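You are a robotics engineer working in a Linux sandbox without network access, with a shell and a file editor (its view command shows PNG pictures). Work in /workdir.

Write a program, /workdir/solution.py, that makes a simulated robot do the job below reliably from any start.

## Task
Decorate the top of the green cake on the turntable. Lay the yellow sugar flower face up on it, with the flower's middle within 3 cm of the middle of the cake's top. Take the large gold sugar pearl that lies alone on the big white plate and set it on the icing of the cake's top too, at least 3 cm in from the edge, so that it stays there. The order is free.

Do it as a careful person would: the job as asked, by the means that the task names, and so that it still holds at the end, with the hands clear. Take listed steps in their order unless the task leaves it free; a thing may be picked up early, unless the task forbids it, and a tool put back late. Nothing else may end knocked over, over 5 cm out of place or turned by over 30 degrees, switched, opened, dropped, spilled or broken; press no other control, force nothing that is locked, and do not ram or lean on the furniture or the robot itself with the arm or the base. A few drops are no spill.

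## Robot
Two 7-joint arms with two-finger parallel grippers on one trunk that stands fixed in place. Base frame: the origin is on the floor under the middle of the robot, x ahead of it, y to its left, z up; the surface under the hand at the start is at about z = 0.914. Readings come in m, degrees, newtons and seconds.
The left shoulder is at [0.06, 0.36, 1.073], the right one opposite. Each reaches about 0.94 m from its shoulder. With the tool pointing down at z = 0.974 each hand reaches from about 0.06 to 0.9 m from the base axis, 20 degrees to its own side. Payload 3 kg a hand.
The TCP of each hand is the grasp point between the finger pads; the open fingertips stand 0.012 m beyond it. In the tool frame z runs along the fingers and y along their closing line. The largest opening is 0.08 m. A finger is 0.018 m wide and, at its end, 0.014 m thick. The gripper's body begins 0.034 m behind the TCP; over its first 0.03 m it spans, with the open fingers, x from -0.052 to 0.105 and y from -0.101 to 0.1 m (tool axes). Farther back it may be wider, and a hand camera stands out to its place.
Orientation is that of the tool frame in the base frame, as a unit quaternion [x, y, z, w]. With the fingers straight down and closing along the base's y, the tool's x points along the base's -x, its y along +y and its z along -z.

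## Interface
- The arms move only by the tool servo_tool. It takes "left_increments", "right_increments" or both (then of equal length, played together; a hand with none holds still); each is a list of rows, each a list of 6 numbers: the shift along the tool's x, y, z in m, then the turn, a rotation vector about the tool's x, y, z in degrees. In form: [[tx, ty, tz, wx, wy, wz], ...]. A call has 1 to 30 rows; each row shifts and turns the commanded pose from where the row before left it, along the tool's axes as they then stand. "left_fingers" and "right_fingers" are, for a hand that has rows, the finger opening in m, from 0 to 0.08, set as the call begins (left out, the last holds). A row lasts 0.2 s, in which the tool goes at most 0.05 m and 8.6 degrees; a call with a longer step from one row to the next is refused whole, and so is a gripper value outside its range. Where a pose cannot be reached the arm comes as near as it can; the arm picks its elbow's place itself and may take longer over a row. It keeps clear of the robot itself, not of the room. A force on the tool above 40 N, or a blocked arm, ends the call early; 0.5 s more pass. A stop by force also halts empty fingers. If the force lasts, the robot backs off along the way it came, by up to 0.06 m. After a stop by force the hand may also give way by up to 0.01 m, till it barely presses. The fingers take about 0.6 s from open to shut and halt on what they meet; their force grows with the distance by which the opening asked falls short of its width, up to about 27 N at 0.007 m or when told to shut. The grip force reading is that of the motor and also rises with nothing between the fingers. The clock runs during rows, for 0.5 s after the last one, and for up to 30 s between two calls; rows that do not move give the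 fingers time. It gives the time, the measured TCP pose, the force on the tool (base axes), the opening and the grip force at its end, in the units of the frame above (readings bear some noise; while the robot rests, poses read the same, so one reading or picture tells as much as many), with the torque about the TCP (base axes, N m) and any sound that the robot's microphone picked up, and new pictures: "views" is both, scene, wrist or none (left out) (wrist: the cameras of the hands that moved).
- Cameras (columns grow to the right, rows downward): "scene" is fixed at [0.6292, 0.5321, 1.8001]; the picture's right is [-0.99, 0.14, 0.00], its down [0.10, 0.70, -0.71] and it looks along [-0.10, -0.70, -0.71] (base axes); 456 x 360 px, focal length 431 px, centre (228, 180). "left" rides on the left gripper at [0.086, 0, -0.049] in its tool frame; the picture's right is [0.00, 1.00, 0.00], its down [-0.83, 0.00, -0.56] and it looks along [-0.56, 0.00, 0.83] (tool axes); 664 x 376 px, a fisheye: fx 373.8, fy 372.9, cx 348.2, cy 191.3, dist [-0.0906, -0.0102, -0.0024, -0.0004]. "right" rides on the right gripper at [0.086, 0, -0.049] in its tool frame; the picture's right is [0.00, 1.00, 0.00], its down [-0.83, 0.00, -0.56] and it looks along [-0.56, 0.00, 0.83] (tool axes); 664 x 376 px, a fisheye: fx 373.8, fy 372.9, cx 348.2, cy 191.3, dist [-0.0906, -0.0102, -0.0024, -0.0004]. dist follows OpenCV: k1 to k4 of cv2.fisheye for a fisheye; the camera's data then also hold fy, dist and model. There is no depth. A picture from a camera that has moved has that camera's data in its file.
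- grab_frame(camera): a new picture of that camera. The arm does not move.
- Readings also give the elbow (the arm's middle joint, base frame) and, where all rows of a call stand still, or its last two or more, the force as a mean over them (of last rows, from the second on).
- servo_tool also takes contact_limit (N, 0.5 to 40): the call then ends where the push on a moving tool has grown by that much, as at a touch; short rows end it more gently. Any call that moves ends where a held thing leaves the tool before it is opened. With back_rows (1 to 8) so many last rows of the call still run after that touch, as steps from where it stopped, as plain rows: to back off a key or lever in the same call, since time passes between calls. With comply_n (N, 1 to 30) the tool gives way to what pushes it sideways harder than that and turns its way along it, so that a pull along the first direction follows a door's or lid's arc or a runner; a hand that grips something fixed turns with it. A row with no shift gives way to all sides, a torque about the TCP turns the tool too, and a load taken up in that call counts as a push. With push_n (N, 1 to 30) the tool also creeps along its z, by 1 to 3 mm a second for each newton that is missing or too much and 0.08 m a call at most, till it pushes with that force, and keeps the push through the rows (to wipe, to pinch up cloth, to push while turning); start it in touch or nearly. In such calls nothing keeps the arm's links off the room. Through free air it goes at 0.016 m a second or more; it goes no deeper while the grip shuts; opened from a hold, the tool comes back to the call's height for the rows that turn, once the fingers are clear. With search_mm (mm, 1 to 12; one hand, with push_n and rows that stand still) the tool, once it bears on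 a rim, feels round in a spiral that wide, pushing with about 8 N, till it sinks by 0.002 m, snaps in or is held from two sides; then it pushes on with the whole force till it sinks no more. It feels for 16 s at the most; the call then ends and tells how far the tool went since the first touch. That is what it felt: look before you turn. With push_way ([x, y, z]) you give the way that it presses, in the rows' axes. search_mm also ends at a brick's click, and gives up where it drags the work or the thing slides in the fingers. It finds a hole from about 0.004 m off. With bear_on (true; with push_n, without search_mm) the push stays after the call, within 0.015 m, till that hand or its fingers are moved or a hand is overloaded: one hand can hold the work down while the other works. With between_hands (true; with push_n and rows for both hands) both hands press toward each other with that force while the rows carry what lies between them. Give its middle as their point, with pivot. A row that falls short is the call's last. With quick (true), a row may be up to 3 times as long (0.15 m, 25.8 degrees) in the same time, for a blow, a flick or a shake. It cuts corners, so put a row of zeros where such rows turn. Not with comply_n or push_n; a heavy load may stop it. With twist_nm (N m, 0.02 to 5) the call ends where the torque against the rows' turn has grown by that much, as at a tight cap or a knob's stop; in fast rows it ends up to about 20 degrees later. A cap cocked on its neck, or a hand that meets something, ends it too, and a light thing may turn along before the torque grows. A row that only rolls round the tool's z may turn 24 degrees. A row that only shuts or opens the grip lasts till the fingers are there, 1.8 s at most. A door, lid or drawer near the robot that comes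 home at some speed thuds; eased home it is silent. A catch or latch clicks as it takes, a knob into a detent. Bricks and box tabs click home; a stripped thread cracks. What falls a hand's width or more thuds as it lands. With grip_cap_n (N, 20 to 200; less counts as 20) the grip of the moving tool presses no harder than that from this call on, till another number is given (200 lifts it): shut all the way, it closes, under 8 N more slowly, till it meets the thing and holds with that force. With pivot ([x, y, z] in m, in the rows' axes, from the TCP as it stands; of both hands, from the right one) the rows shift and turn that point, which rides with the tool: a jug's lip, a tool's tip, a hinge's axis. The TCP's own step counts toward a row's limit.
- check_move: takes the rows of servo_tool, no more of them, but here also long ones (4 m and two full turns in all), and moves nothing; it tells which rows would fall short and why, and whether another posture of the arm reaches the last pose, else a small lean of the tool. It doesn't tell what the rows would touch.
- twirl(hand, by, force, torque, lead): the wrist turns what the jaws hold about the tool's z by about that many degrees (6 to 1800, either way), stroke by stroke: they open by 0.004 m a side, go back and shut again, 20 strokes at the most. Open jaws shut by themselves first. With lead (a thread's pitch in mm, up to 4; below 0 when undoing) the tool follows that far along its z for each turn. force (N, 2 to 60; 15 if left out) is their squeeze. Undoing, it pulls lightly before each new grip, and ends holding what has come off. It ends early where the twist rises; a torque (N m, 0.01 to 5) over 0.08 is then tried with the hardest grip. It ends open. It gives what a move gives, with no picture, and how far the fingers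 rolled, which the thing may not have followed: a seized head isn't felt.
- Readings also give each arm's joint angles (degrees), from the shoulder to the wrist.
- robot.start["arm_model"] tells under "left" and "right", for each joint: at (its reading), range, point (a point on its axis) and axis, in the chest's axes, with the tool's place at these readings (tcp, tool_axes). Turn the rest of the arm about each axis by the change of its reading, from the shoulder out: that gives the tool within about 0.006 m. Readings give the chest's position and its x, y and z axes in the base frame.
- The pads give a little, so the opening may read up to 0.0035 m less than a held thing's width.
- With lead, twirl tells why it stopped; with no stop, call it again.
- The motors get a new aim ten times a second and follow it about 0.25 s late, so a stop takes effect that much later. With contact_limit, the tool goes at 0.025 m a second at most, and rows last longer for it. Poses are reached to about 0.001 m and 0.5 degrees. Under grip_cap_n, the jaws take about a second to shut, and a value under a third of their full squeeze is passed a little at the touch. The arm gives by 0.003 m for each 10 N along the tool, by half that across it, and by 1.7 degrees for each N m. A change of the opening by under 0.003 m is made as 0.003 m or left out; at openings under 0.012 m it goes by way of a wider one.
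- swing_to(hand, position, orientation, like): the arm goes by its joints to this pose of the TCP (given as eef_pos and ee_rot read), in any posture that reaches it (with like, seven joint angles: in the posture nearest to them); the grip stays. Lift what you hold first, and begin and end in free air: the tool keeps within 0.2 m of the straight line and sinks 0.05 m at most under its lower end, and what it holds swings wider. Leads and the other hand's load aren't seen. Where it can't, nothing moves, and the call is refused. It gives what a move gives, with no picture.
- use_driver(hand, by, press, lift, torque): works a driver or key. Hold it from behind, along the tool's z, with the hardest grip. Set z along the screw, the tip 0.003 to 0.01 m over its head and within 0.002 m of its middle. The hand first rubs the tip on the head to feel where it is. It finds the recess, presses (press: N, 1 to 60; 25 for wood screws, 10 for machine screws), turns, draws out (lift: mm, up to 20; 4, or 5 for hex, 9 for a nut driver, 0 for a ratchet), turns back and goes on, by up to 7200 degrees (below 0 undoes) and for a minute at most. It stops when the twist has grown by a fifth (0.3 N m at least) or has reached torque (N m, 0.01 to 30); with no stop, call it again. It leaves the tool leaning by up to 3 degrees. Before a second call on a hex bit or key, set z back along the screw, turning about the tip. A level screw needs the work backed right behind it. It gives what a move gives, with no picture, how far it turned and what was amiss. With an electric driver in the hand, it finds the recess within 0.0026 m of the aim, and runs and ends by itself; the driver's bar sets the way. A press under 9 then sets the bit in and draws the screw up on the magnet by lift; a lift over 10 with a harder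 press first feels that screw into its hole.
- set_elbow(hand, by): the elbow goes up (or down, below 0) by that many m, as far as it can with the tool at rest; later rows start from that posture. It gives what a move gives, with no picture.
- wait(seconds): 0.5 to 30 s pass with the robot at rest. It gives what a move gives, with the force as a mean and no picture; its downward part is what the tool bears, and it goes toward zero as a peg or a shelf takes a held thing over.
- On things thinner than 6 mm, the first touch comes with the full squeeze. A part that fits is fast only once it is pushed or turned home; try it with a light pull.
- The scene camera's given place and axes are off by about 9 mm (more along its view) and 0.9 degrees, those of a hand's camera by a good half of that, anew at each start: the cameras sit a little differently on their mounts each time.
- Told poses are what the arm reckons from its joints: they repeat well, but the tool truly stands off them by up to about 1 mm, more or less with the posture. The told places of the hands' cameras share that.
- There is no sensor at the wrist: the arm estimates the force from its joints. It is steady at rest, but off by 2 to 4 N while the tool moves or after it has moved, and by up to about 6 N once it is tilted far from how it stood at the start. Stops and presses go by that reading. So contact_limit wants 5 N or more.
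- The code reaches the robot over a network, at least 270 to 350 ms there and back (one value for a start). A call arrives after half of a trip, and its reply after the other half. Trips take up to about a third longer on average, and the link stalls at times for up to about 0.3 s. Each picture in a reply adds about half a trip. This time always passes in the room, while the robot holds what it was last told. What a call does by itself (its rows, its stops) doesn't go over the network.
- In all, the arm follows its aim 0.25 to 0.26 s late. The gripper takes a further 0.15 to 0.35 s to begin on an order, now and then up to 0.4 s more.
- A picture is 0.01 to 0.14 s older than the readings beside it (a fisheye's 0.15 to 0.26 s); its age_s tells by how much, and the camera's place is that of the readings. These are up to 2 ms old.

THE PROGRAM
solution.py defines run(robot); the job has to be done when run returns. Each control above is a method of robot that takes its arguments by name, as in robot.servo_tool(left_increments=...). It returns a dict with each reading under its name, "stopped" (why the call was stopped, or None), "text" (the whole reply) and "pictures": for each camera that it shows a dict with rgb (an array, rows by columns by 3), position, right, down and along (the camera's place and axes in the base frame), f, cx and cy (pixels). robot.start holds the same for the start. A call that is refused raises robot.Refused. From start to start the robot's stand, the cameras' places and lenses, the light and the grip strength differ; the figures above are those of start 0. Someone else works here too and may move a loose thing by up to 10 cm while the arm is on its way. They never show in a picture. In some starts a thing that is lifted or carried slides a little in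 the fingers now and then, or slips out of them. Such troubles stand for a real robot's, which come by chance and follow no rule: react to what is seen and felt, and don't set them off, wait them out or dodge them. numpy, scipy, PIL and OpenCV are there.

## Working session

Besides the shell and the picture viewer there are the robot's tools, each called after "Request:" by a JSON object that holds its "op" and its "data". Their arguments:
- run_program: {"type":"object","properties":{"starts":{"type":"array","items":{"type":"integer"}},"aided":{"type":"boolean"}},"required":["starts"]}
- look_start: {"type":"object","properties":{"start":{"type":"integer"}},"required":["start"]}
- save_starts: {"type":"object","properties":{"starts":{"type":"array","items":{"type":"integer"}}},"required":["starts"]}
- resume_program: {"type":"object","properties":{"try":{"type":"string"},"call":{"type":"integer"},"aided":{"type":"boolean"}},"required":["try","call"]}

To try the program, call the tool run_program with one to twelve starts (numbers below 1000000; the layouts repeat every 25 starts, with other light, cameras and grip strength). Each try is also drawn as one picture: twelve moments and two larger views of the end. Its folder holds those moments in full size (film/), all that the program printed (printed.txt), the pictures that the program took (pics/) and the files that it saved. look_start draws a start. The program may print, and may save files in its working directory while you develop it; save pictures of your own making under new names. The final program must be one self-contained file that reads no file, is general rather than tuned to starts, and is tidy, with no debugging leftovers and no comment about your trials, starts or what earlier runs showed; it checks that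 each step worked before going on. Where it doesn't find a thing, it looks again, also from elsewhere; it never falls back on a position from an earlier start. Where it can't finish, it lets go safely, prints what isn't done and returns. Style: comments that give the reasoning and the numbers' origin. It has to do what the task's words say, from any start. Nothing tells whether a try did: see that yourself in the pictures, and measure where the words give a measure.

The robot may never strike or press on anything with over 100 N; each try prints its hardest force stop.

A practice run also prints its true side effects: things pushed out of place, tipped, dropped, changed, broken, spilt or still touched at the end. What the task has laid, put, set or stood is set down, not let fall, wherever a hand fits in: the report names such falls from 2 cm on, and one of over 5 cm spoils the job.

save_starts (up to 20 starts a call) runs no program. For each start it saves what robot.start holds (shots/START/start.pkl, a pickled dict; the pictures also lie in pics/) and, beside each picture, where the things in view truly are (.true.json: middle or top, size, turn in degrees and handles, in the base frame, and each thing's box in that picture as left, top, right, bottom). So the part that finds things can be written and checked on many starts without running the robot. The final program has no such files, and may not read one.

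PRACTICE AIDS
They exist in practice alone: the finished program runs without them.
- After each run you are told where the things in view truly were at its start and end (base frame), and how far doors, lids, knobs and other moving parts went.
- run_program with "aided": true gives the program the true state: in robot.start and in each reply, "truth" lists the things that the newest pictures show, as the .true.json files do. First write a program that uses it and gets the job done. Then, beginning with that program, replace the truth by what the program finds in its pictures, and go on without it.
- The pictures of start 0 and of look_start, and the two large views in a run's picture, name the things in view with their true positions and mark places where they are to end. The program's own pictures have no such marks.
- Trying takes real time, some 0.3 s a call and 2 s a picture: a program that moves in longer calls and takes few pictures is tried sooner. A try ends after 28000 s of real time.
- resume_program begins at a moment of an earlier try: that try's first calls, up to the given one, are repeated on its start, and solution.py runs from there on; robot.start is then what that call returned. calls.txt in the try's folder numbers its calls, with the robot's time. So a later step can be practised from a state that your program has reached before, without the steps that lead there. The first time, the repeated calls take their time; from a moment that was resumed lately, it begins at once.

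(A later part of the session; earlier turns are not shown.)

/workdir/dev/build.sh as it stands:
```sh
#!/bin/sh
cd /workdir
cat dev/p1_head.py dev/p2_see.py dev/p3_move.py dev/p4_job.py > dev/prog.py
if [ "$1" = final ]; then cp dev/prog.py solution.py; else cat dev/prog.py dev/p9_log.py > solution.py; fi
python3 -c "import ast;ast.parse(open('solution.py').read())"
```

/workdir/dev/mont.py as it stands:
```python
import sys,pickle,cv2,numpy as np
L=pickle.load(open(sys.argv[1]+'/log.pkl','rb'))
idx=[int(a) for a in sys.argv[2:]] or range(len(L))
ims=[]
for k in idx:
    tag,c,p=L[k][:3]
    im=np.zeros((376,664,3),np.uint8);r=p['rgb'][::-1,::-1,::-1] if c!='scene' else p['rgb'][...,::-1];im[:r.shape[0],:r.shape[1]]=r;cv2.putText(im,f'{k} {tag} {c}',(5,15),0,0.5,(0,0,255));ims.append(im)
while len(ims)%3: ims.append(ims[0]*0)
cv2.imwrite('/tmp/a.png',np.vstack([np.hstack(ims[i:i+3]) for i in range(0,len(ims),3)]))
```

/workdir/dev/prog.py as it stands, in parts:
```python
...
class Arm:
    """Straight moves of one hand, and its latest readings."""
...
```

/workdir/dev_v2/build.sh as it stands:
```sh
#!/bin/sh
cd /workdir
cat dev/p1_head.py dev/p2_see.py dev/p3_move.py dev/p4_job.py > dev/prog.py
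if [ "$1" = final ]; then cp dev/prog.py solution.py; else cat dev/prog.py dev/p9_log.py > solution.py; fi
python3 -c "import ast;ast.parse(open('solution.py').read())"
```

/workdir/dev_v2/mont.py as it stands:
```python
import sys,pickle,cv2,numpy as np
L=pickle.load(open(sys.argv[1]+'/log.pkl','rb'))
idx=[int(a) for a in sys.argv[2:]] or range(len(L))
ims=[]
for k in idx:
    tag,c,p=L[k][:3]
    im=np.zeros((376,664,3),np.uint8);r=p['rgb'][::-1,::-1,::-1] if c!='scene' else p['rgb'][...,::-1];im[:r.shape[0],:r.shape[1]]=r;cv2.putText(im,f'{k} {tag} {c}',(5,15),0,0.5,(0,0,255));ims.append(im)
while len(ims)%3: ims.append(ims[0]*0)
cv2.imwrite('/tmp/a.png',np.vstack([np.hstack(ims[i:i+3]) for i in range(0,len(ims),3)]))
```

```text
   .88 t=128.9 [0.7336, -0.1626, 1.219] F=[-0.9, -0.5, 0.6] w=0.013 g=6.8  
   .89 t=130.2 [0.7336, -0.1625, 1.2182] F=[-1.2, -0.4, 0.9] w=0.013 g=6.7  
   .90 t=131.7 [0.7336, -0.1625, 1.2182] F=[-1.2, -0.3, 0.8] w=0.013 g=6.8  
   .91 t=133.0 [0.7335, -0.1625, 1.217] F=[-1.4, -0.3, 0.2] w=0.013 g=6.7  
   .92 t=134.3 [0.7334, -0.1626, 1.2161] F=[-1.5, -0.6, 0.7] w=0.013 g=7.1  
   .93 t=135.7 [0.7336, -0.1625, 1.2152] F=[-1.0, -0.7, 0.3] w=0.013 g=6.6  
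   .94 t=137.1 [0.7335, -0.1627, 1.2142] F=[-1.1, -0.9, 0.5] w=0.013 g=6.3  
   .95 t=138.4 [0.7335, -0.1623, 1.2135] F=[-1.1, -0.8, 1.3] w=0.013 g=6.6  
   .96 t=139.7 [0.7334, -0.1623, 1.2134] F=[-0.3, -0.6, 2.0] w=0.013 g=6.4  
touch pearl -0.5 [-0.2, 0.3, 0.4, 0.6, 0.9, 0.8, 0.2, 0.7, 0.3, 0.5, 1.3, 2.0]
   .97 t=141.2 [0.7334, -0.1623, 1.2133] F=[-2.1, -0.7, -0.7] w=0.026 g=0.0  
   .98 t=142.2 [0.7334, -0.1623, 1.2134] F=[-2.2, -0.6, -0.6] w=0.026 g=0.1  
   .99 t=143.9 [0.7257, -0.1618, 1.2341] F=[-1.9, -1.4, -0.9] w=0.026 g=0.0  
   .100 t=145.6 [0.6589, -0.1454, 1.3362] F=[-0.9, -1.1, -0.1] w=0.026 g=0.0  
   pic 23 right
   TRUTH cake top ([0.785, -0.147, 1.197], -89.0, None)
   TRUTH large gold pearl ([0.733, -0.162, 1.204], -129.0, 4)
placed (array([ 0.7341, -0.1617,  1.2059]), np.float64(0.0066920643014355095))

start 17: the program ran to its end; ended at 105 s after 78 calls; force stops 0; side effects: flower broken; flower was dropped, not set down; yellow sugar flower was let fall 6 cm into its place; picture: runs/008_start17/film.png
truly, at the start (base frame, m): yellow sugar flower middle [0.54, -0.05, 0.918], turned -90.0 degrees; cake top top [0.835, -0.097, 1.197], turned -90.0 degrees; large gold pearl middle [0.51, 0.16, 0.927], turned -90.0 degrees
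truly, at the end (base frame, m): yellow sugar flower middle [0.503, -0.001, 0.918], turned -82.0 degrees; cake top top [0.835, -0.097, 1.197], turned -90.0 degrees; large gold pearl middle [0.786, -0.115, 1.204], turned -128.0 degrees; green cake middle [0.835, -0.097, 1.122], turned -90.0 degrees; cake board middle [0.832, -0.099, 1.045], turned -90.0 degrees; turntable platter middle [0.831, -0.105, 1.037], turned to -0.1 degrees (shut 0.0, open 360.0); cake turntable middle [0.831, -0.105, 0.968], turned -90.0 degrees; third wall cupboard cupboard door middle [0.83, -0.089, 1.746], turned to 0.0 degrees (shut 0.0, open 94.0); small paint bowl middle [0.678, 0.079, 0.937], turned -90.0 degrees; pink icing comb middle [0.63, -0.2, 0.915], turned -90.0 degrees
truly, parts that move: turntable platter turns from 0 (shut) to 360 (open) degrees: 0 at the start, -0.1 to 0 on the way, -0.1 at the end; wooden paint brush bristles turns from 0 (shut) to 55 (open) degrees: 0.3 at the start, 0.3 to 0.3 on the way, 0.3 at the end; third wall cupboard cupboard door turns from 0 (shut) to 94 (open) degrees: 0 at the start, 0 to 0 on the way, 0 at the end; wide black brush bristles turns from 0 (shut) to 55 (open) degrees: 0.4 at the start, 0.4 to 0.4 on the way, 0.4 at the end; fine red brush bristles turns from 0 (shut) to 55 (open) degrees: 0.3 at the start, 0.3 to 0.3 on the way, 0.3 at the end; top tool cabinet drawer slides from 0 (shut) to 475 (open) mm: 0 at the start, 0 to 0 on the way, 0 at the end
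ght
   pic 18 scene
   pic 19 left
   .49 t=63.9 [0.4947, 0.1393, 1.0442] F=[-0.1, 1.3, 0.0] w=0.0279 g=0.0  
   pic 20 right
   .52 t=66.6 [0.5036, 0.1539, 0.9735] F=[0.7, 1.6, 0.2] w=0.034 g=0.0  
   pic 21 right
pearl far [0.5113 0.1594 0.927 ] 0.0068 0 near [0.5112 0.1592 0.927 ] 0.0069 0 tri [0.5114 0.1595 0.9268] 0.0001 yaw 39 14.0
   .54 t=69.0 [0.5097, 0.1582, 0.9422] F=[-0.4, 1.5, 0.0] w=0.034 g=0.1  
   .55 t=70.7 [0.5118, 0.1592, 0.9354] F=[-1.2, 0.8, -0.9] w=0.034 g=0.0  
   .56 t=72.2 [0.5116, 0.1594, 0.9354] F=[-1.3, 0.9, -0.9] w=0.015 g=0.0  
   .57 t=73.7 [0.5116, 0.1594, 0.9354] F=[-1.3, 0.9, -0.9] w=0.0129 g=8.9  
   .58 t=74.8 [0.5116, 0.1594, 0.9354] F=[-1.3, 1.0, -0.9] w=0.0129 g=8.8  
   pic 22 right
   TRUTH large gold pearl ([0.511, 0.159, 0.927], -90.0, 10)
   .60 t=77.3 [0.4979, 0.1481, 1.003] F=[0.7, 1.6, 0.5] w=0.0129 g=8.8  
   .61 t=80.0 [0.4972, 0.1474, 1.2173] F=[0.0, 2.0, 0.0] w=0.0129 g=8.8  
   .62 t=83.0 [0.6376, -0.0974, 1.2361] F=[-0.6, 1.8, -1.1] w=0.0129 g=8.1  
   pic 23 right
   TRUTH large gold pearl ([0.638, -0.097, 1.224], -128.0, 14)
recheck Cake(top=array([ 0.832 , -0.0982,  1.1971]), radius=np.float64(0.10183276246620525))
room 0.023196131553686362
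   .64 t=86.6 [0.787, -0.1162, 1.2297] F=[-0.5, 0.5, 0.2] w=0.0129 g=8.3  
   pic 24 right
   TRUTH large gold pearl ([0.787, -0.116, 1.218], -128.0, 14)
   .66 t=89.0 [0.7868, -0.1158, 1.2216] F=[-0.2, 2.1, -0.8] w=0.0129 g=8.5  
   .67 t=90.2 [0.787, -0.1158, 1.2206] F=[-0.2, 2.0, -0.7] w=0.0129 g=8.5  
   .68 t=91.5 [0.7863, -0.1148, 1.2195] F=[-0.3, 1.3, -0.3] w=0.0129 g=8.6  
   .69 t=92.7 [0.7865, -0.1149, 1.2186] F=[-0.5, 1.5, -0.3] w=0.0129 g=8.5  
   .70 t=94.0 [0.7863, -0.1147, 1.2177] F=[-0.9, 1.2, 0.0] w=0.0129 g=8.2  
   .71 t=95.2 [0.7863, -0.115, 1.2167] F=[-1.7, 1.4, -0.5] w=0.0129 g=8.9  
   .72 t=96.5 [0.7862, -0.115, 1.2163] F=[-1.3, 1.3, -0.1] w=0.0129 g=8.3  
   .73 t=97.8 [0.7861, -0.115, 1.2162] F=[-0.6, 1.3, 1.4] w=0.0129 g=8.2  
touch pearl 3.6 [-0.7, -0.3, -0.3, 0.0, -0.5, -0.1, 1.4]
   .74 t=99.4 [0.7861, -0.1151, 1.2161] F=[-1.5, 2.3, 0.3] w=0.0258 g=0.2  
   .75 t=100.5 [0.7861, -0.1151, 1.2162] F=[-1.4, 2.3, 0.3] w=0.0258 g=0.2  
   .76 t=102.1 [0.7798, -0.1152, 1.2372] F=[-1.1, 0.2, 0.0] w=0.0258 g=0.1  
   .77 t=103.9 [0.7103, -0.0981, 1.3338] F=[-0.9, 1.9, 1.1] w=0.0258 g=0.1  
   pic 25 right
   TRUTH large gold pearl ([0.786, -0.115, 1.204], -128.0, 13)
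placed (array([ 0.7873, -0.1157,  1.2041]), np.float64(0.006834051000830498))
```

```bash
cd /workdir; sed -n '22,75p' runs/008_start17/printed.txt | cut -c1-230; grep -H SETBACK runs/008*/printed.txt | cut -c1-160; for s in runs/008*; do echo $s $(grep -A6 "^flower far" $s/printed.txt | grep -o "w=.*" | tail -3 | cut -c1-18); done; python3 dev/mont.py runs/008_start17 12 13 14 15 16 17
```

```text
   .16 t=25.9 [0.5116, -0.0634, 1.0364] F=[-0.1, 1.6, 1.1] w=0.0799 g=0.0  
   pic 7 right
   .19 t=28.4 [0.5292, -0.06, 0.9666] F=[-0.6, 2.2, 1.5] w=0.052 g=0.1  
   pic 8 right
   TRUTH yellow sugar flower ([0.519, 0.016, 0.918], -82.0, 0)
SETBACK the flower is no longer where it was None [ 0.5292 -0.06    0.9666]
   pic 9 right
   pic 10 scene
   .23 t=31.7 [0.5293, -0.0601, 0.9664] F=[-0.3, 2.2, 0.7] w=0.049 g=0.0  
   .24 t=32.7 [0.5293, -0.0601, 0.9664] F=[-0.3, 2.2, 0.7] w=0.049 g=0.0  
   .25 t=33.8 [0.5186, -0.0677, 1.0038] F=[0.0, 2.3, -0.4] w=0.049 g=0.0  
   .26 t=35.5 [0.519, -0.0648, 1.0373] F=[-0.5, 0.2, 1.0] w=0.049 g=0.1  
   pic 11 right
   .28 t=37.3 [0.5004, 0.0011, 1.0365] F=[0.1, 0.8, 0.4] w=0.049 g=0.1  
   pic 12 right
   .31 t=39.9 [0.5085, 0.0042, 0.9669] F=[0.1, 1.7, 0.8] w=0.052 g=0.1  
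   pic 13 right
flower far [0.5201 0.0158 0.92  ] 0.0156 -10 near [0.5203 0.0161 0.92  ] 0.016 -10 tri [0.5199 0.0156 0.9203] 0.0 yaw 44 20.0
   .33 t=42.4 [0.5173, 0.0131, 0.9372] F=[-1.2, 0.8, 0.9] w=0.052 g=0.0  
   .34 t=44.1 [0.5194, 0.0145, 0.9299] F=[0.0, -0.6, 0.5] w=0.052 g=0.0  
   .35 t=45.5 [0.5193, 0.0145, 0.9298] F=[0.1, -0.5, 0.6] w=0.032 g=0.3  
   .36 t=47.1 [0.5193, 0.0145, 0.9297] F=[0.1, -0.5, 0.6] w=0.0258 g=20.6 stopped in row 1 (right hand): the held thing left the tool; the commanded pose is now the measured one ['stopped in row 1 (right hand): the held thing left
   .37 t=48.2 [0.5193, 0.0145, 0.9298] F=[0.1, -0.6, 0.6] w=0.0292 g=0.3  
   .38 t=49.8 [0.5193, 0.0145, 0.9297] F=[0.1, -0.5, 0.6] w=0.032 g=0.1  
   .39 t=51.4 [0.5193, 0.0145, 0.9298] F=[0.1, -0.6, 0.7] w=0.0252 g=21.5 stopped in row 1 (right hand): the held thing left the tool; the commanded pose is now the measured one ['stopped in row 1 (right hand): the held thing left
   .40 t=53.4 [0.5193, 0.0145, 0.9298] F=[0.1, -0.5, 0.6] w=0.0248 g=21.0  
   pic 14 right
   TRUTH yellow sugar flower ([0.52, 0.015, 0.918], -82.0, 0)
   .42 t=56.5 [0.501, -0.0023, 0.9953] F=[1.3, -0.2, 0.4] w=0.0279 g=0.1  
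SETBACK the flower slipped out of the fingers None [ 0.501  -0.0023  0.9953]
   pic 15 right
   TRUTH yellow sugar flower ([0.503, -0.001, 0.918], -82.0, 0)
   pic 16 scene
   .45 t=60.3 [0.501, -0.0023, 0.9953] F=[1.3, -0.2, 0.4] w=0.0279 g=0.2  
   pic 17 right
   pic 18 scene
   pic 19 left
   .49 t=63.9 [0.4947, 0.1393, 1.0442] F=[-0.1, 1.3, 0.0] w=0.0279 g=0.0  
   pic 20 right
   .52 t=66.6 [0.5036, 0.1539, 0.9735] F=[0.7, 1.6, 0.2] w=0.034 g=0.0  
   pic 21 right
pearl far [0.5113 0.1594 0.927 ] 0.0068 0 near [0.5112 0.1592 0.927 ] 0.0069 0 tri [0.5114 0.1595 0.9268] 0.0001 yaw 39 14.0
   .54 t=69.0 [0.5097, 0.1582, 0.9422] F=[-0.4, 1.5, 0.0] w=0.034 g=0.1  
   .55 t=70.7 [0.5118, 0.1592, 0.9354] F=[-1.2, 0.8, -0.9] w=0.034 g=0.0  
   .56 t=72.2 [0.5116, 0.1594, 0.9354] F=[-1.3, 0.9, -0.9] w=0.015 g=0.0  
   .57 t=73.7 [0.5116, 0.1594, 0.9354] F=[-1.3, 0.9, -0.9] w=0.0129 g=8.9  
   .58 t=74.8 [0.5116, 0.1594, 0.9354] F=[-1.3, 1.0, -0.9] w=0.0129 g=8.8  
   pic 22 right
   TRUTH large gold pearl ([0.511, 0.159, 0.927], -90.0, 10)
   .60 t=77.3 [0.4979, 0.1481, 1.003] F=[0.7, 1.6, 0.5] w=0.0129 g=8.8  
   .61 t=80.0 [0.4972, 0.1474, 1.2173] F=[0.0, 2.0, 0.0] w=0.0129 g=8.8  
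   .62 t=83.0 [0.6376, -0.0974, 1.2361] F=[-0.6, 1.8, -1.1] w=0.0129 g=8.1  
   pic 23 right
   TRUTH large gold pearl ([0.638, -0.097, 1.224], -128.0, 14)
runs/008_start12/printed.txt:SETBACK the flower is no longer where it was None [ 0.4792 -0.111   0.967 ]
runs/008_start14/printed.txt:SETBACK the flower is no longer where it was None [ 0.4774 -0.1092  0.9671]
runs/008_start16/printed.txt:SETBACK the flower is no longer where it was None [ 0.4794 -0.107   0.9678]
runs/008_start17/printed.txt:SETBACK the flower is no longer where it was None [ 0.5292 -0.06    0.9666]
runs/008_start17/printed.txt:SETBACK the flower slipped out of the fingers None [ 0.501  -0.0023  0.9953]
runs/008_start10 w=0.029 g=8.5 w=0.0286 g=0.1 sto w=0.032 g=0.0
runs/008_start11 w=0.032 g=0.0 w=0.0296 g=5.7 sto w=0.0296 g=5.5
runs/008_start12 w=0.032 g=0.3 w=0.0296 g=6.1 w=0.0296 g=5.4
runs/008_start13 w=0.032 g=0.5 w=0.0295 g=6.0 w=0.0295 g=5.6
runs/008_start14 w=0.032 g=0.1 w=0.0297 g=5.0 w=0.03 g=4.7
runs/008_start15 w=0.0319 g=0.1 w=0.0296 g=6.1 w=0.0296 g=5.8
runs/008_start16 w=0.0319 g=0.0 w=0.0301 g=5.0 w=0.0301 g=5.1
runs/008_start17 w=0.0258 g=20.6 st w=0.0292 g=0.3 w=0.032 g=0.1
runs/008_start4 w=0.0285 g=0.3 sto w=0.0293 g=2.0 w=0.0323 g=0.0
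runs/008_start6 w=0.032 g=0.0 w=0.03 g=4.4 w=0.03 g=4.5
runs/008_start8 w=0.032 g=0.3 w=0.0299 g=5.1 w=0.0299 g=4.4
runs/008_start9 w=0.032 g=0.1 w=0.0294 g=7.3 w=0.0294 g=6.8
```

View /tmp/a.png

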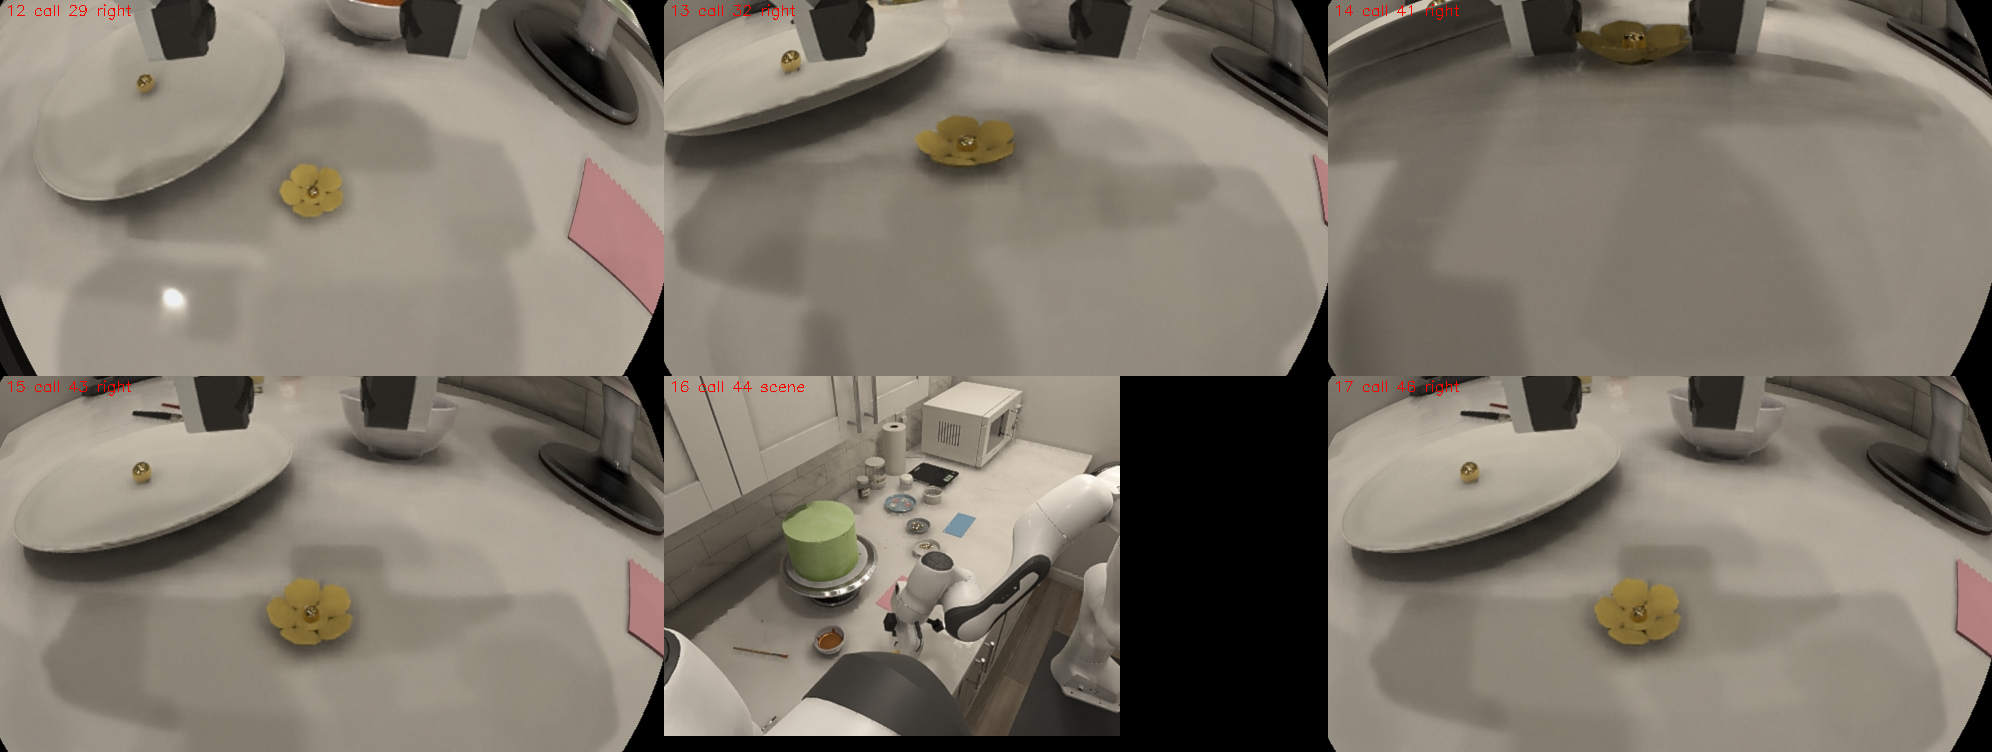

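```bash
cd /workdir; for s in 10 4 11; do echo == $s;  grep -A14 "^flower far" runs/008_start$s/printed.txt | cut -c1-150; done; sed -n 30,42p runs/008_start17/calls.txt | cut -c1-250; ls runs/008_start17
```

```text
== 10
flower far [ 0.5392 -0.1495  0.92  ] 0.0154 -18 near [ 0.5386 -0.1491  0.92  ] 0.0154 -18 tri [ 0.5398 -0.1492  0.9193] 0.0001 yaw 0 20.0
   .21 t=31.0 [0.5355, -0.1503, 0.937] F=[-0.7, -0.9, 1.8] w=0.052 g=0.0  
   .22 t=32.6 [0.5369, -0.1493, 0.9292] F=[-0.1, -1.8, 3.0] w=0.052 g=0.0  
   .23 t=34.0 [0.5369, -0.1493, 0.9293] F=[0.1, -1.8, 3.0] w=0.032 g=0.1  
   .24 t=35.6 [0.5373, -0.1491, 0.9293] F=[0.2, -1.5, 1.4] w=0.029 g=8.5  
   .25 t=36.3 [0.5374, -0.149, 0.9293] F=[0.2, -1.3, 1.4] w=0.0286 g=0.1 stopped in row 1 (right hand): the held thing left the tool; the commanded po
   .26 t=37.8 [0.5374, -0.149, 0.9293] F=[0.3, -1.4, 1.3] w=0.032 g=0.0  
   .27 t=39.4 [0.5374, -0.149, 0.9293] F=[0.3, -1.4, 1.4] w=0.0281 g=4.5  
   .28 t=40.5 [0.5374, -0.149, 0.9293] F=[0.3, -1.2, 1.2] w=0.0281 g=4.4  
   pic 9 right
   TRUTH yellow sugar flower ([0.54, -0.149, 0.918], -90.0, 0)
   .30 t=43.0 [0.5135, -0.1494, 0.9954] F=[-0.1, -0.3, -0.6] w=0.0281 g=4.6  
   .31 t=45.7 [0.5139, -0.1493, 1.2158] F=[0.2, -1.1, 1.5] w=0.0281 g=4.4  
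   .32 t=47.7 [0.6345, -0.1947, 1.2358] F=[0.7, -0.8, 0.3] w=0.0281 g=4.1  
   pic 10 right
== 4
flower far [ 0.4918 -0.099   0.92  ] 0.0156 -18 near [ 0.4915 -0.0992  0.92  ] 0.0158 -18 tri [ 0.4921 -0.0989  0.9196] 0.0 yaw 36 20.0
   .21 t=30.6 [0.4882, -0.1009, 0.9377] F=[-1.1, -0.9, 0.1] w=0.052 g=0.0  
   .22 t=32.2 [0.4899, -0.1003, 0.9292] F=[-0.5, -0.7, 0.6] w=0.052 g=0.2  
   .23 t=33.7 [0.4899, -0.1003, 0.9291] F=[-0.7, -0.8, -0.3] w=0.032 g=0.3  
   .24 t=35.9 [0.4899, -0.1003, 0.9292] F=[-0.6, -0.7, -0.4] w=0.0285 g=0.3 stopped in row 1 (right hand): the held thing left the tool; the commanded
   .25 t=36.9 [0.4899, -0.1003, 0.9292] F=[-0.6, -0.8, -0.2] w=0.0293 g=2.0  
   .26 t=38.4 [0.4899, -0.1003, 0.9292] F=[-0.7, -0.7, -0.4] w=0.0323 g=0.0  
   .27 t=39.6 [0.4899, -0.1003, 0.9292] F=[-0.5, -0.7, -0.3] w=0.0285 g=4.0  
   .28 t=40.6 [0.4899, -0.1003, 0.9292] F=[-0.7, -0.7, -0.3] w=0.0285 g=3.8  
   pic 9 right
   .30 t=43.1 [0.4709, -0.1139, 0.9957] F=[0.0, -0.8, -0.4] w=0.0285 g=4.2  
   .31 t=45.7 [0.4712, -0.1145, 1.2173] F=[0.3, -0.1, -1.0] w=0.0285 g=4.2  
   .32 t=47.8 [0.585, -0.1453, 1.2384] F=[-0.9, 0.6, 0.5] w=0.0285 g=3.6  
   pic 10 right
   TRUTH yellow sugar flower ([0.587, -0.145, 1.227], -125.0, 7)
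== 11
flower far [ 0.4914 -0.1509  0.92  ] 0.0156 -18 near [ 0.4913 -0.1513  0.92  ] 0.0157 -18 tri [ 0.4913 -0.1511  0.9201] 0.0002 yaw 0 20.0
   .21 t=31.4 [0.4866, -0.1505, 0.9368] F=[-1.8, -0.7, -0.9] w=0.052 g=0.1  
   .22 t=33.1 [0.49, -0.152, 0.9292] F=[-2.5, 0.7, -0.4] w=0.052 g=0.1  
   .23 t=34.5 [0.49, -0.1519, 0.9293] F=[-2.0, 0.6, -0.8] w=0.032 g=0.0  
   .24 t=36.3 [0.49, -0.1519, 0.9293] F=[-2.1, 0.6, -0.8] w=0.0296 g=5.7 stopped in row 1 (right hand): the held thing left the tool; the commanded po
   .25 t=37.3 [0.49, -0.1519, 0.9293] F=[-2.0, 0.6, -0.8] w=0.0296 g=5.5  
   pic 9 right
   TRUTH yellow sugar flower ([0.49, -0.152, 0.918], -90.0, 0)
   .27 t=39.9 [0.4654, -0.1508, 0.9949] F=[-2.1, 1.2, -4.0] w=0.0296 g=5.4  
   .28 t=42.6 [0.4658, -0.1504, 1.2173] F=[-1.0, 0.1, -0.8] w=0.0296 g=5.4  
   .29 t=44.7 [0.5876, -0.1964, 1.2369] F=[-1.2, -0.5, 0.0] w=0.0296 g=6.1  
   pic 10 right
   TRUTH yellow sugar flower ([0.589, -0.196, 1.226], -90.0, 7)
recheck Cake(top=array([ 0.7823, -0.1974,  1.1969]), radius=np.float64(0.10207010758539156))
room 0.024232847080836666
30 38.2 s check_move
31 39.9 s servo_tool
32 40.2 s grab_frame
33 42.4 s servo_tool
34 44.1 s servo_tool
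35 45.5 s servo_tool
36 47.1 s servo_tool
37 48.2 s servo_tool
38 49.8 s servo_tool
39 51.4 s servo_tool
40 53.4 s servo_tool
41 53.8 s grab_frame
42 56.5 s servo_tool
calls.txt
film
film.png
log.pkl
pics
printed.txt
solution.py
```

```bash
cd /workdir; cat > solution.py <<'E'
import numpy as np
def run(robot):
    def show(tag, r):
        print(tag, r.get('clock'), 'w', r.get('right_width'), 'g', r.get('right_grasp_force'), r.get('right_ft_force'), (r.get('stopped') or '')[:60])
    Z=[0]*6
    r=robot.check_move(right_increments=[Z]); print(list(r.keys()))
    r=robot.grab_frame(camera='right'); print(list(r.keys()))
    def ask(w, rows=[Z], n=2, **k):
        show(f'ask {w}', robot.servo_tool(right_increments=rows, right_fingers=w, **k))
        for _ in range(n): show('   wait', robot.wait(seconds=0.5))
    for w in (0.045,0.0415,0.038,0.0345,0.04,0.036):
        ask(w, n=1)
    for w in (0.0322,0.0287,0.036,0.0322,0.0287,0.036,0.0287,0.036,0.030,0.036,0.0295):
        ask(w)
E
```

```text
(no output)
```

Request:
{"op": "resume_program", "data": {"try": "runs/008_start17", "call": 34}}

```text
start 17: the program ran to its end; ended at 108 s after 47 calls; force stops 0; side effects: flower broken; picture: runs/009_start17/film.png
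truly, at the start (base frame, m): yellow sugar flower middle [0.54, -0.05, 0.918], turned -90.0 degrees; cake top top [0.835, -0.097, 1.197], turned -90.0 degrees; large gold pearl middle [0.51, 0.16, 0.927], turned -90.0 degrees
truly, at the end (base frame, m): yellow sugar flower middle [0.52, 0.015, 0.918], turned -82.0 degrees; cake top top [0.835, -0.097, 1.197], turned -90.0 degrees; large gold pearl middle [0.51, 0.16, 0.927], turned -90.0 degrees; side plate middle [0.51, 0.16, 0.924], turned -90.0 degrees; small paint bowl middle [0.678, 0.079, 0.937], turned -90.0 degrees; pink icing comb middle [0.63, -0.2, 0.915], turned -90.0 degrees; wide black brush bristles middle [0.62, 0.299, 0.92], turned to 0.4 degrees (shut 0.0, open 55.0); cake turntable middle [0.831, -0.105, 0.968], turned -90.0 degrees; turntable platter middle [0.831, -0.105, 1.037], turned to 0.0 degrees (shut 0.0, open 360.0); cake board middle [0.832, -0.099, 1.045], turned -90.0 degrees; wooden paint brush middle [0.841, 0.214, 0.918], turned -156.0 degrees; wide black brush middle [0.614, 0.388, 0.919], turned -86.0 degrees; green cake middle [0.835, -0.097, 1.122], turned -90.0 degrees; fine red brush middle [0.656, 0.398, 0.917], turned -93.0 degrees
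truly, parts that move: turntable platter turns from 0 (shut) to 360 (open) degrees: 0 at the start, 0 to 0 on the way, 0 at the end; third wall cupboard cupboard door turns from 0 (shut) to 94 (open) degrees: 0 at the start, 0 to 0 on the way, 0 at the end; wide black brush bristles turns from 0 (shut) to 55 (open) degrees: 0.4 at the start, 0.4 to 0.4 on the way, 0.4 at the end; top tool cabinet drawer slides from 0 (shut) to 475 (open) mm: 0 at the start, 0 to 0 on the way, 0 at the end
['stopped', 'text', 'every row is in reach', 'pictures']
['stopped', 'text', 'taken', 'pictures']
ask 0.045 46.4 w 0.0449 g 0.0 [0.1, -0.5, 0.6] 
   wait 47.7 w 0.0449 g 0.1 [0.1, -0.5, 0.6] 
ask 0.0415 49.2 w 0.0422 g 0.2 [0.1, -0.6, 0.6] 
   wait 50.5 w 0.0422 g 0.0 [0.1, -0.5, 0.7] 
ask 0.038 52.1 w 0.0381 g 0.0 [0.1, -0.6, 0.6] 
   wait 53.5 w 0.0381 g 0.0 [0.1, -0.6, 0.6] 
ask 0.0345 55.0 w 0.034 g 0.1 [0.1, -0.6, 0.6] 
   wait 56.4 w 0.034 g 0.0 [0.1, -0.6, 0.6] 
ask 0.04 57.8 w 0.0401 g 0.1 [0.1, -0.5, 0.6] 
   wait 59.2 w 0.0401 g 0.1 [0.1, -0.5, 0.6] 
ask 0.036 60.8 w 0.036 g 0.0 [0.1, -0.6, 0.6] 
   wait 62.2 w 0.036 g 0.0 [0.0, -0.6, 0.6] 
ask 0.0322 63.7 w 0.032 g 0.0 [0.1, -0.6, 0.6] 
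   wait 65.1 w 0.032 g 0.0 [0.0, -0.6, 0.7] 
   wait 66.4 w 0.032 g 0.1 [0.0, -0.6, 0.7] 
ask 0.0287 68.2 w 0.0279 g 26.6 [0.1, -0.5, 0.7] 
   wait 69.5 w 0.0292 g 0.1 [0.1, -0.6, 0.7] 
   wait 70.9 w 0.0292 g 0.2 [0.0, -0.6, 0.7] 
ask 0.036 72.3 w 0.036 g 0.2 [0.1, -0.6, 0.6] 
   wait 73.7 w 0.036 g 0.1 [0.0, -0.6, 0.6] 
   wait 75.1 w 0.036 g 0.2 [0.0, -0.5, 0.6] 
ask 0.0322 76.6 w 0.0323 g 0.1 [0.1, -0.6, 0.7] 
   wait 78.0 w 0.0323 g 0.0 [0.1, -0.5, 0.6] 
   wait 79.3 w 0.0323 g 0.0 [0.1, -0.5, 0.6] 
ask 0.0287 80.9 w 0.0275 g 3.7 [0.1, -0.6, 0.6] 
   wait 82.2 w 0.0275 g 4.0 [0.1, -0.6, 0.6] 
   wait 83.6 w 0.0275 g 3.9 [0.1, -0.7, 0.5] 
ask 0.036 84.8 w 0.0357 g 0.1 [0.1, -0.6, 0.6] 
   wait 86.2 w 0.0357 g 0.0 [0.1, -0.6, 0.6] 
   wait 87.5 w 0.0357 g 0.1 [0.1, -0.6, 0.6] 
ask 0.0287 89.0 w 0.0289 g 0.5 [0.2, -0.6, 0.6] 
   wait 90.3 w 0.0289 g 1.5 [0.1, -0.6, 0.6] 
   wait 91.7 w 0.0289 g 1.0 [0.1, -0.5, 0.6] 
ask 0.036 93.0 w 0.036 g 0.1 [0.1, -0.6, 0.7] 
   wait 94.3 w 0.036 g 0.0 [0.2, -0.6, 0.6] 
   wait 95.7 w 0.036 g 0.0 [0.2, -0.5, 0.6] 
ask 0.03 97.1 w 0.0299 g 0.0 [0.2, -0.6, 0.6] 
   wait 98.4 w 0.0299 g 0.0 [0.2, -0.5, 0.6] 
   wait 99.8 w 0.0299 g 0.0 [0.2, -0.6, 0.6] 
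ask 0.036 101.3 w 0.036 g 0.1 [0.1, -0.5, 0.6] 
   wait 102.6 w 0.036 g 0.1 [0.2, -0.6, 0.6] 
   wait 104.0 w 0.036 g 0.0 [0.1, -0.5, 0.7] 
ask 0.0295 105.5 w 0.0299 g 0.0 [0.2, -0.5, 0.6] 
   wait 106.9 w 0.0299 g 0.0 [0.1, -0.5, 0.6] 
   wait 108.2 w 0.0299 g 0.0 [0.1, -0.6, 0.6]
```

```bash
cd /workdir; cat > solution.py <<'E'
import numpy as np
def run(robot):
    def s(r): return f"[{r.get('clock')} w {r.get('right_width')} g {r.get('right_grasp_force')} fz {r.get('right_ft_force')[2]} {'STOP' if r.get('stopped') else ''}]"
    Z=[0]*6
    sign=[1]
    def tiny():
        sign[0]*=-1
        return [0,0,0,0,0,0.02*sign[0]]
    def ask(w, n=2):
        out=[s(robot.servo_tool(right_increments=[tiny()], right_fingers=w))]
        for _ in range(n): out.append(s(robot.servo_tool(right_increments=[tiny()])))
        print('ask',w,*out)
    for w in (0.0315,0.031,0.0305,0.030,0.0296,0.0292,0.0288,0.0284,0.028):
        ask(0.038,0); ask(w)
E
```

```text
(no output)
```

Request:
{"op": "resume_program", "data": {"try": "runs/008_start17", "call": 34}}

```text
start 17: the program ran to its end; ended at 89 s after 36 calls; force stops 0; side effects: flower broken; flower is still touched; picture: runs/010_start17/film.png
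truly, at the start (base frame, m): yellow sugar flower middle [0.54, -0.05, 0.918], turned -90.0 degrees; cake top top [0.835, -0.097, 1.197], turned -90.0 degrees; large gold pearl middle [0.51, 0.16, 0.927], turned -90.0 degrees
truly, at the end (base frame, m): yellow sugar flower middle [0.52, 0.015, 0.918], turned -82.0 degrees; cake top top [0.835, -0.097, 1.197], turned -90.0 degrees; large gold pearl middle [0.51, 0.16, 0.927], turned -90.0 degrees; side plate middle [0.51, 0.16, 0.924], turned -90.0 degrees; small paint bowl middle [0.678, 0.079, 0.937], turned -90.0 degrees; pink icing comb middle [0.63, -0.2, 0.915], turned -90.0 degrees; wide black brush bristles middle [0.62, 0.299, 0.92], turned to 0.4 degrees (shut 0.0, open 55.0); cake turntable middle [0.831, -0.105, 0.968], turned -90.0 degrees; turntable platter middle [0.831, -0.105, 1.037], turned to 0.0 degrees (shut 0.0, open 360.0); cake board middle [0.832, -0.099, 1.045], turned -90.0 degrees; wooden paint brush middle [0.841, 0.214, 0.918], turned -156.0 degrees; wide black brush middle [0.614, 0.388, 0.919], turned -86.0 degrees; green cake middle [0.835, -0.097, 1.122], turned -90.0 degrees; fine red brush middle [0.656, 0.398, 0.917], turned -93.0 degrees
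truly, parts that move: wide black brush bristles turns from 0 (shut) to 55 (open) degrees: 0.4 at the start, 0.4 to 0.4 on the way, 0.4 at the end; turntable platter turns from 0 (shut) to 360 (open) degrees: 0 at the start, 0 to 0 on the way, 0 at the end
ask 0.038 [45.5 w 0.0381 g 0.2 fz 0.7 ]
ask 0.0315 [47.6 w 0.032 g 0.0 fz 0.6 ] [48.6 w 0.032 g 0.0 fz 0.6 ] [49.7 w 0.032 g 0.1 fz 0.5 ]
ask 0.038 [51.0 w 0.0377 g 0.1 fz 0.6 ]
ask 0.031 [52.4 w 0.0309 g 0.2 fz 0.6 ] [53.5 w 0.0309 g 0.3 fz 0.6 ] [54.5 w 0.0309 g 0.9 fz 0.6 ]
ask 0.038 [56.0 w 0.0381 g 0.0 fz 0.6 ]
ask 0.0305 [57.2 w 0.0303 g 1.1 fz 0.6 ] [58.2 w 0.0303 g 1.2 fz 0.6 ] [59.2 w 0.0303 g 1.2 fz 0.6 ]
ask 0.038 [60.5 w 0.0384 g 0.0 fz 0.6 ]
ask 0.03 [62.0 w 0.0292 g 3.9 fz 0.6 ] [63.0 w 0.0292 g 4.3 fz 0.6 ] [64.0 w 0.0292 g 4.2 fz 0.6 ]
ask 0.038 [65.5 w 0.0381 g 0.0 fz 0.7 ]
ask 0.0296 [67.0 w 0.0299 g 2.6 fz 0.6 ] [68.0 w 0.0299 g 2.1 fz 0.6 ] [69.0 w 0.0299 g 2.4 fz 0.7 ]
ask 0.038 [70.5 w 0.0377 g 0.0 fz 0.6 ]
ask 0.0292 [72.0 w 0.0299 g 3.1 fz 0.7 ] [73.0 w 0.0299 g 2.7 fz 0.7 ] [74.1 w 0.0299 g 2.3 fz 0.7 ]
ask 0.038 [75.3 w 0.0377 g 0.1 fz 0.7 ]
ask 0.0288 [76.7 w 0.0289 g 4.7 fz 0.7 ] [77.8 w 0.0289 g 5.1 fz 0.6 ] [78.8 w 0.0289 g 4.6 fz 0.6 ]
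ask 0.038 [80.3 w 0.0381 g 0.1 fz 0.6 ]
ask 0.0284 [81.7 w 0.0292 g 4.0 fz 0.6 ] [82.7 w 0.0292 g 4.0 fz 0.7 ] [83.8 w 0.0292 g 4.0 fz 0.6 ]
ask 0.038 [85.0 w 0.0384 g 0.0 fz 0.6 ]
ask 0.028 [86.2 w 0.0286 g 11.3 fz 0.6 ] [86.9 w 0.0258 g 24.6 fz 0.6 STOP] [88.4 w 0.0286 g 1.0 fz 0.6 ]
```

```bash
cd /workdir; cat > dev/p9_log.py <<'E'


# ---- development logging only
import pickle, builtins
np.set_printoptions(precision=4, suppress=True)
_run = run
_file = open('log.txt', 'w')
def note(*a): builtins.print(*a, file=_file, flush=True)
def print(*a): note(*a); builtins.print(*a)
class _Spy:
    def __init__(s, robot):
        s._r = robot; s.start = robot.start; s.Refused = robot.Refused; s.log = []; s.last = robot.start; s.seen = {}; s.n = 0
        s._truth(robot.start)
    def _truth(s, r):
        for t in r.get('truth') or []:
            if t['name'] in ('yellow sugar flower', 'large gold pearl', 'cake top'):
                v = (t.get('centre', t.get('top')), t['yaw'], t.get('tilt'))
                if s.seen.get(t['name']) != v: note('   TRUTH', t['name'], v)
                s.seen[t['name']] = v
    def __getattr__(s, name):
        f = getattr(s._r, name)
        def call(**kw):
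            r = f(**kw); s.n += 1
            if name == 'grab_frame':
                c = kw['camera']
                s.log.append((f'call {s.n}', c, r['pictures'][c], {k: v for k, v in s.last.items() if k not in ('pictures', 'arm_model')}, r.get('truth')))
                note('   pic', len(s.log) - 1, c); s._truth(r)
            elif 'right_eef_pos' in r:
                s.last = r
                h = 'left' if 'left_increments' in kw or kw.get('hand') == 'left' else 'right'
                extra = [l[:70] for l in r['text'].split('\n') if not l.startswith(('left', 'right', 'chest', 'clock'))]
                note(f"   .{s.n} {h[0]} t={r['clock']} {r[h+'_eef_pos']} F={r[h+'_ft_force']} w={r[h+'_width']} g={r[h+'_grasp_force']}", kw.get(h+'_fingers', ''), extra or '')
            return r
        return call
def run(robot):
    spy = _Spy(robot)
    try: _run(spy)
    finally: pickle.dump(spy.log, open('log.pkl', 'wb'))
E
sed -i 's/print(/note(/' dev/p4_job.py
cat > /tmp/exp.py <<'E'

class Done(Exception): pass
def pinch(self, thing):
    Z=[0]*6; sign=[1]
    def tiny():
        sign[0]*=-1
        return [0,0,0,0,0,0.02*sign[0]]
    def one(w=None, row=None):
        k={} if w is None else {'right_fingers':float(w)}
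        r=self.robot._r.servo_tool(right_increments=[row or tiny()], **k)
        return (r['right_width'], r['right_grasp_force'], bool(r['stopped']))
    out=[]
    asks=np.r_[np.linspace(0.0312,0.0294,16), np.linspace(0.0292,0.028,7)]
    for i,w in enumerate(asks):
        one(w+(0.0035 if i%2 else 0.008))
        out.append((float(w), i%2, one(w), one(), one()))
    pickle.dump(out, open('pinch.pkl','wb'))
    one(0.05)
    raise Done
Arm.pinch=pinch
_r2=run
def run(robot):
    try: _r2(robot)
    except Done: pass
E
sh dev/build.sh; cat /tmp/exp.py >> solution.py
```

```text
(no output)
```

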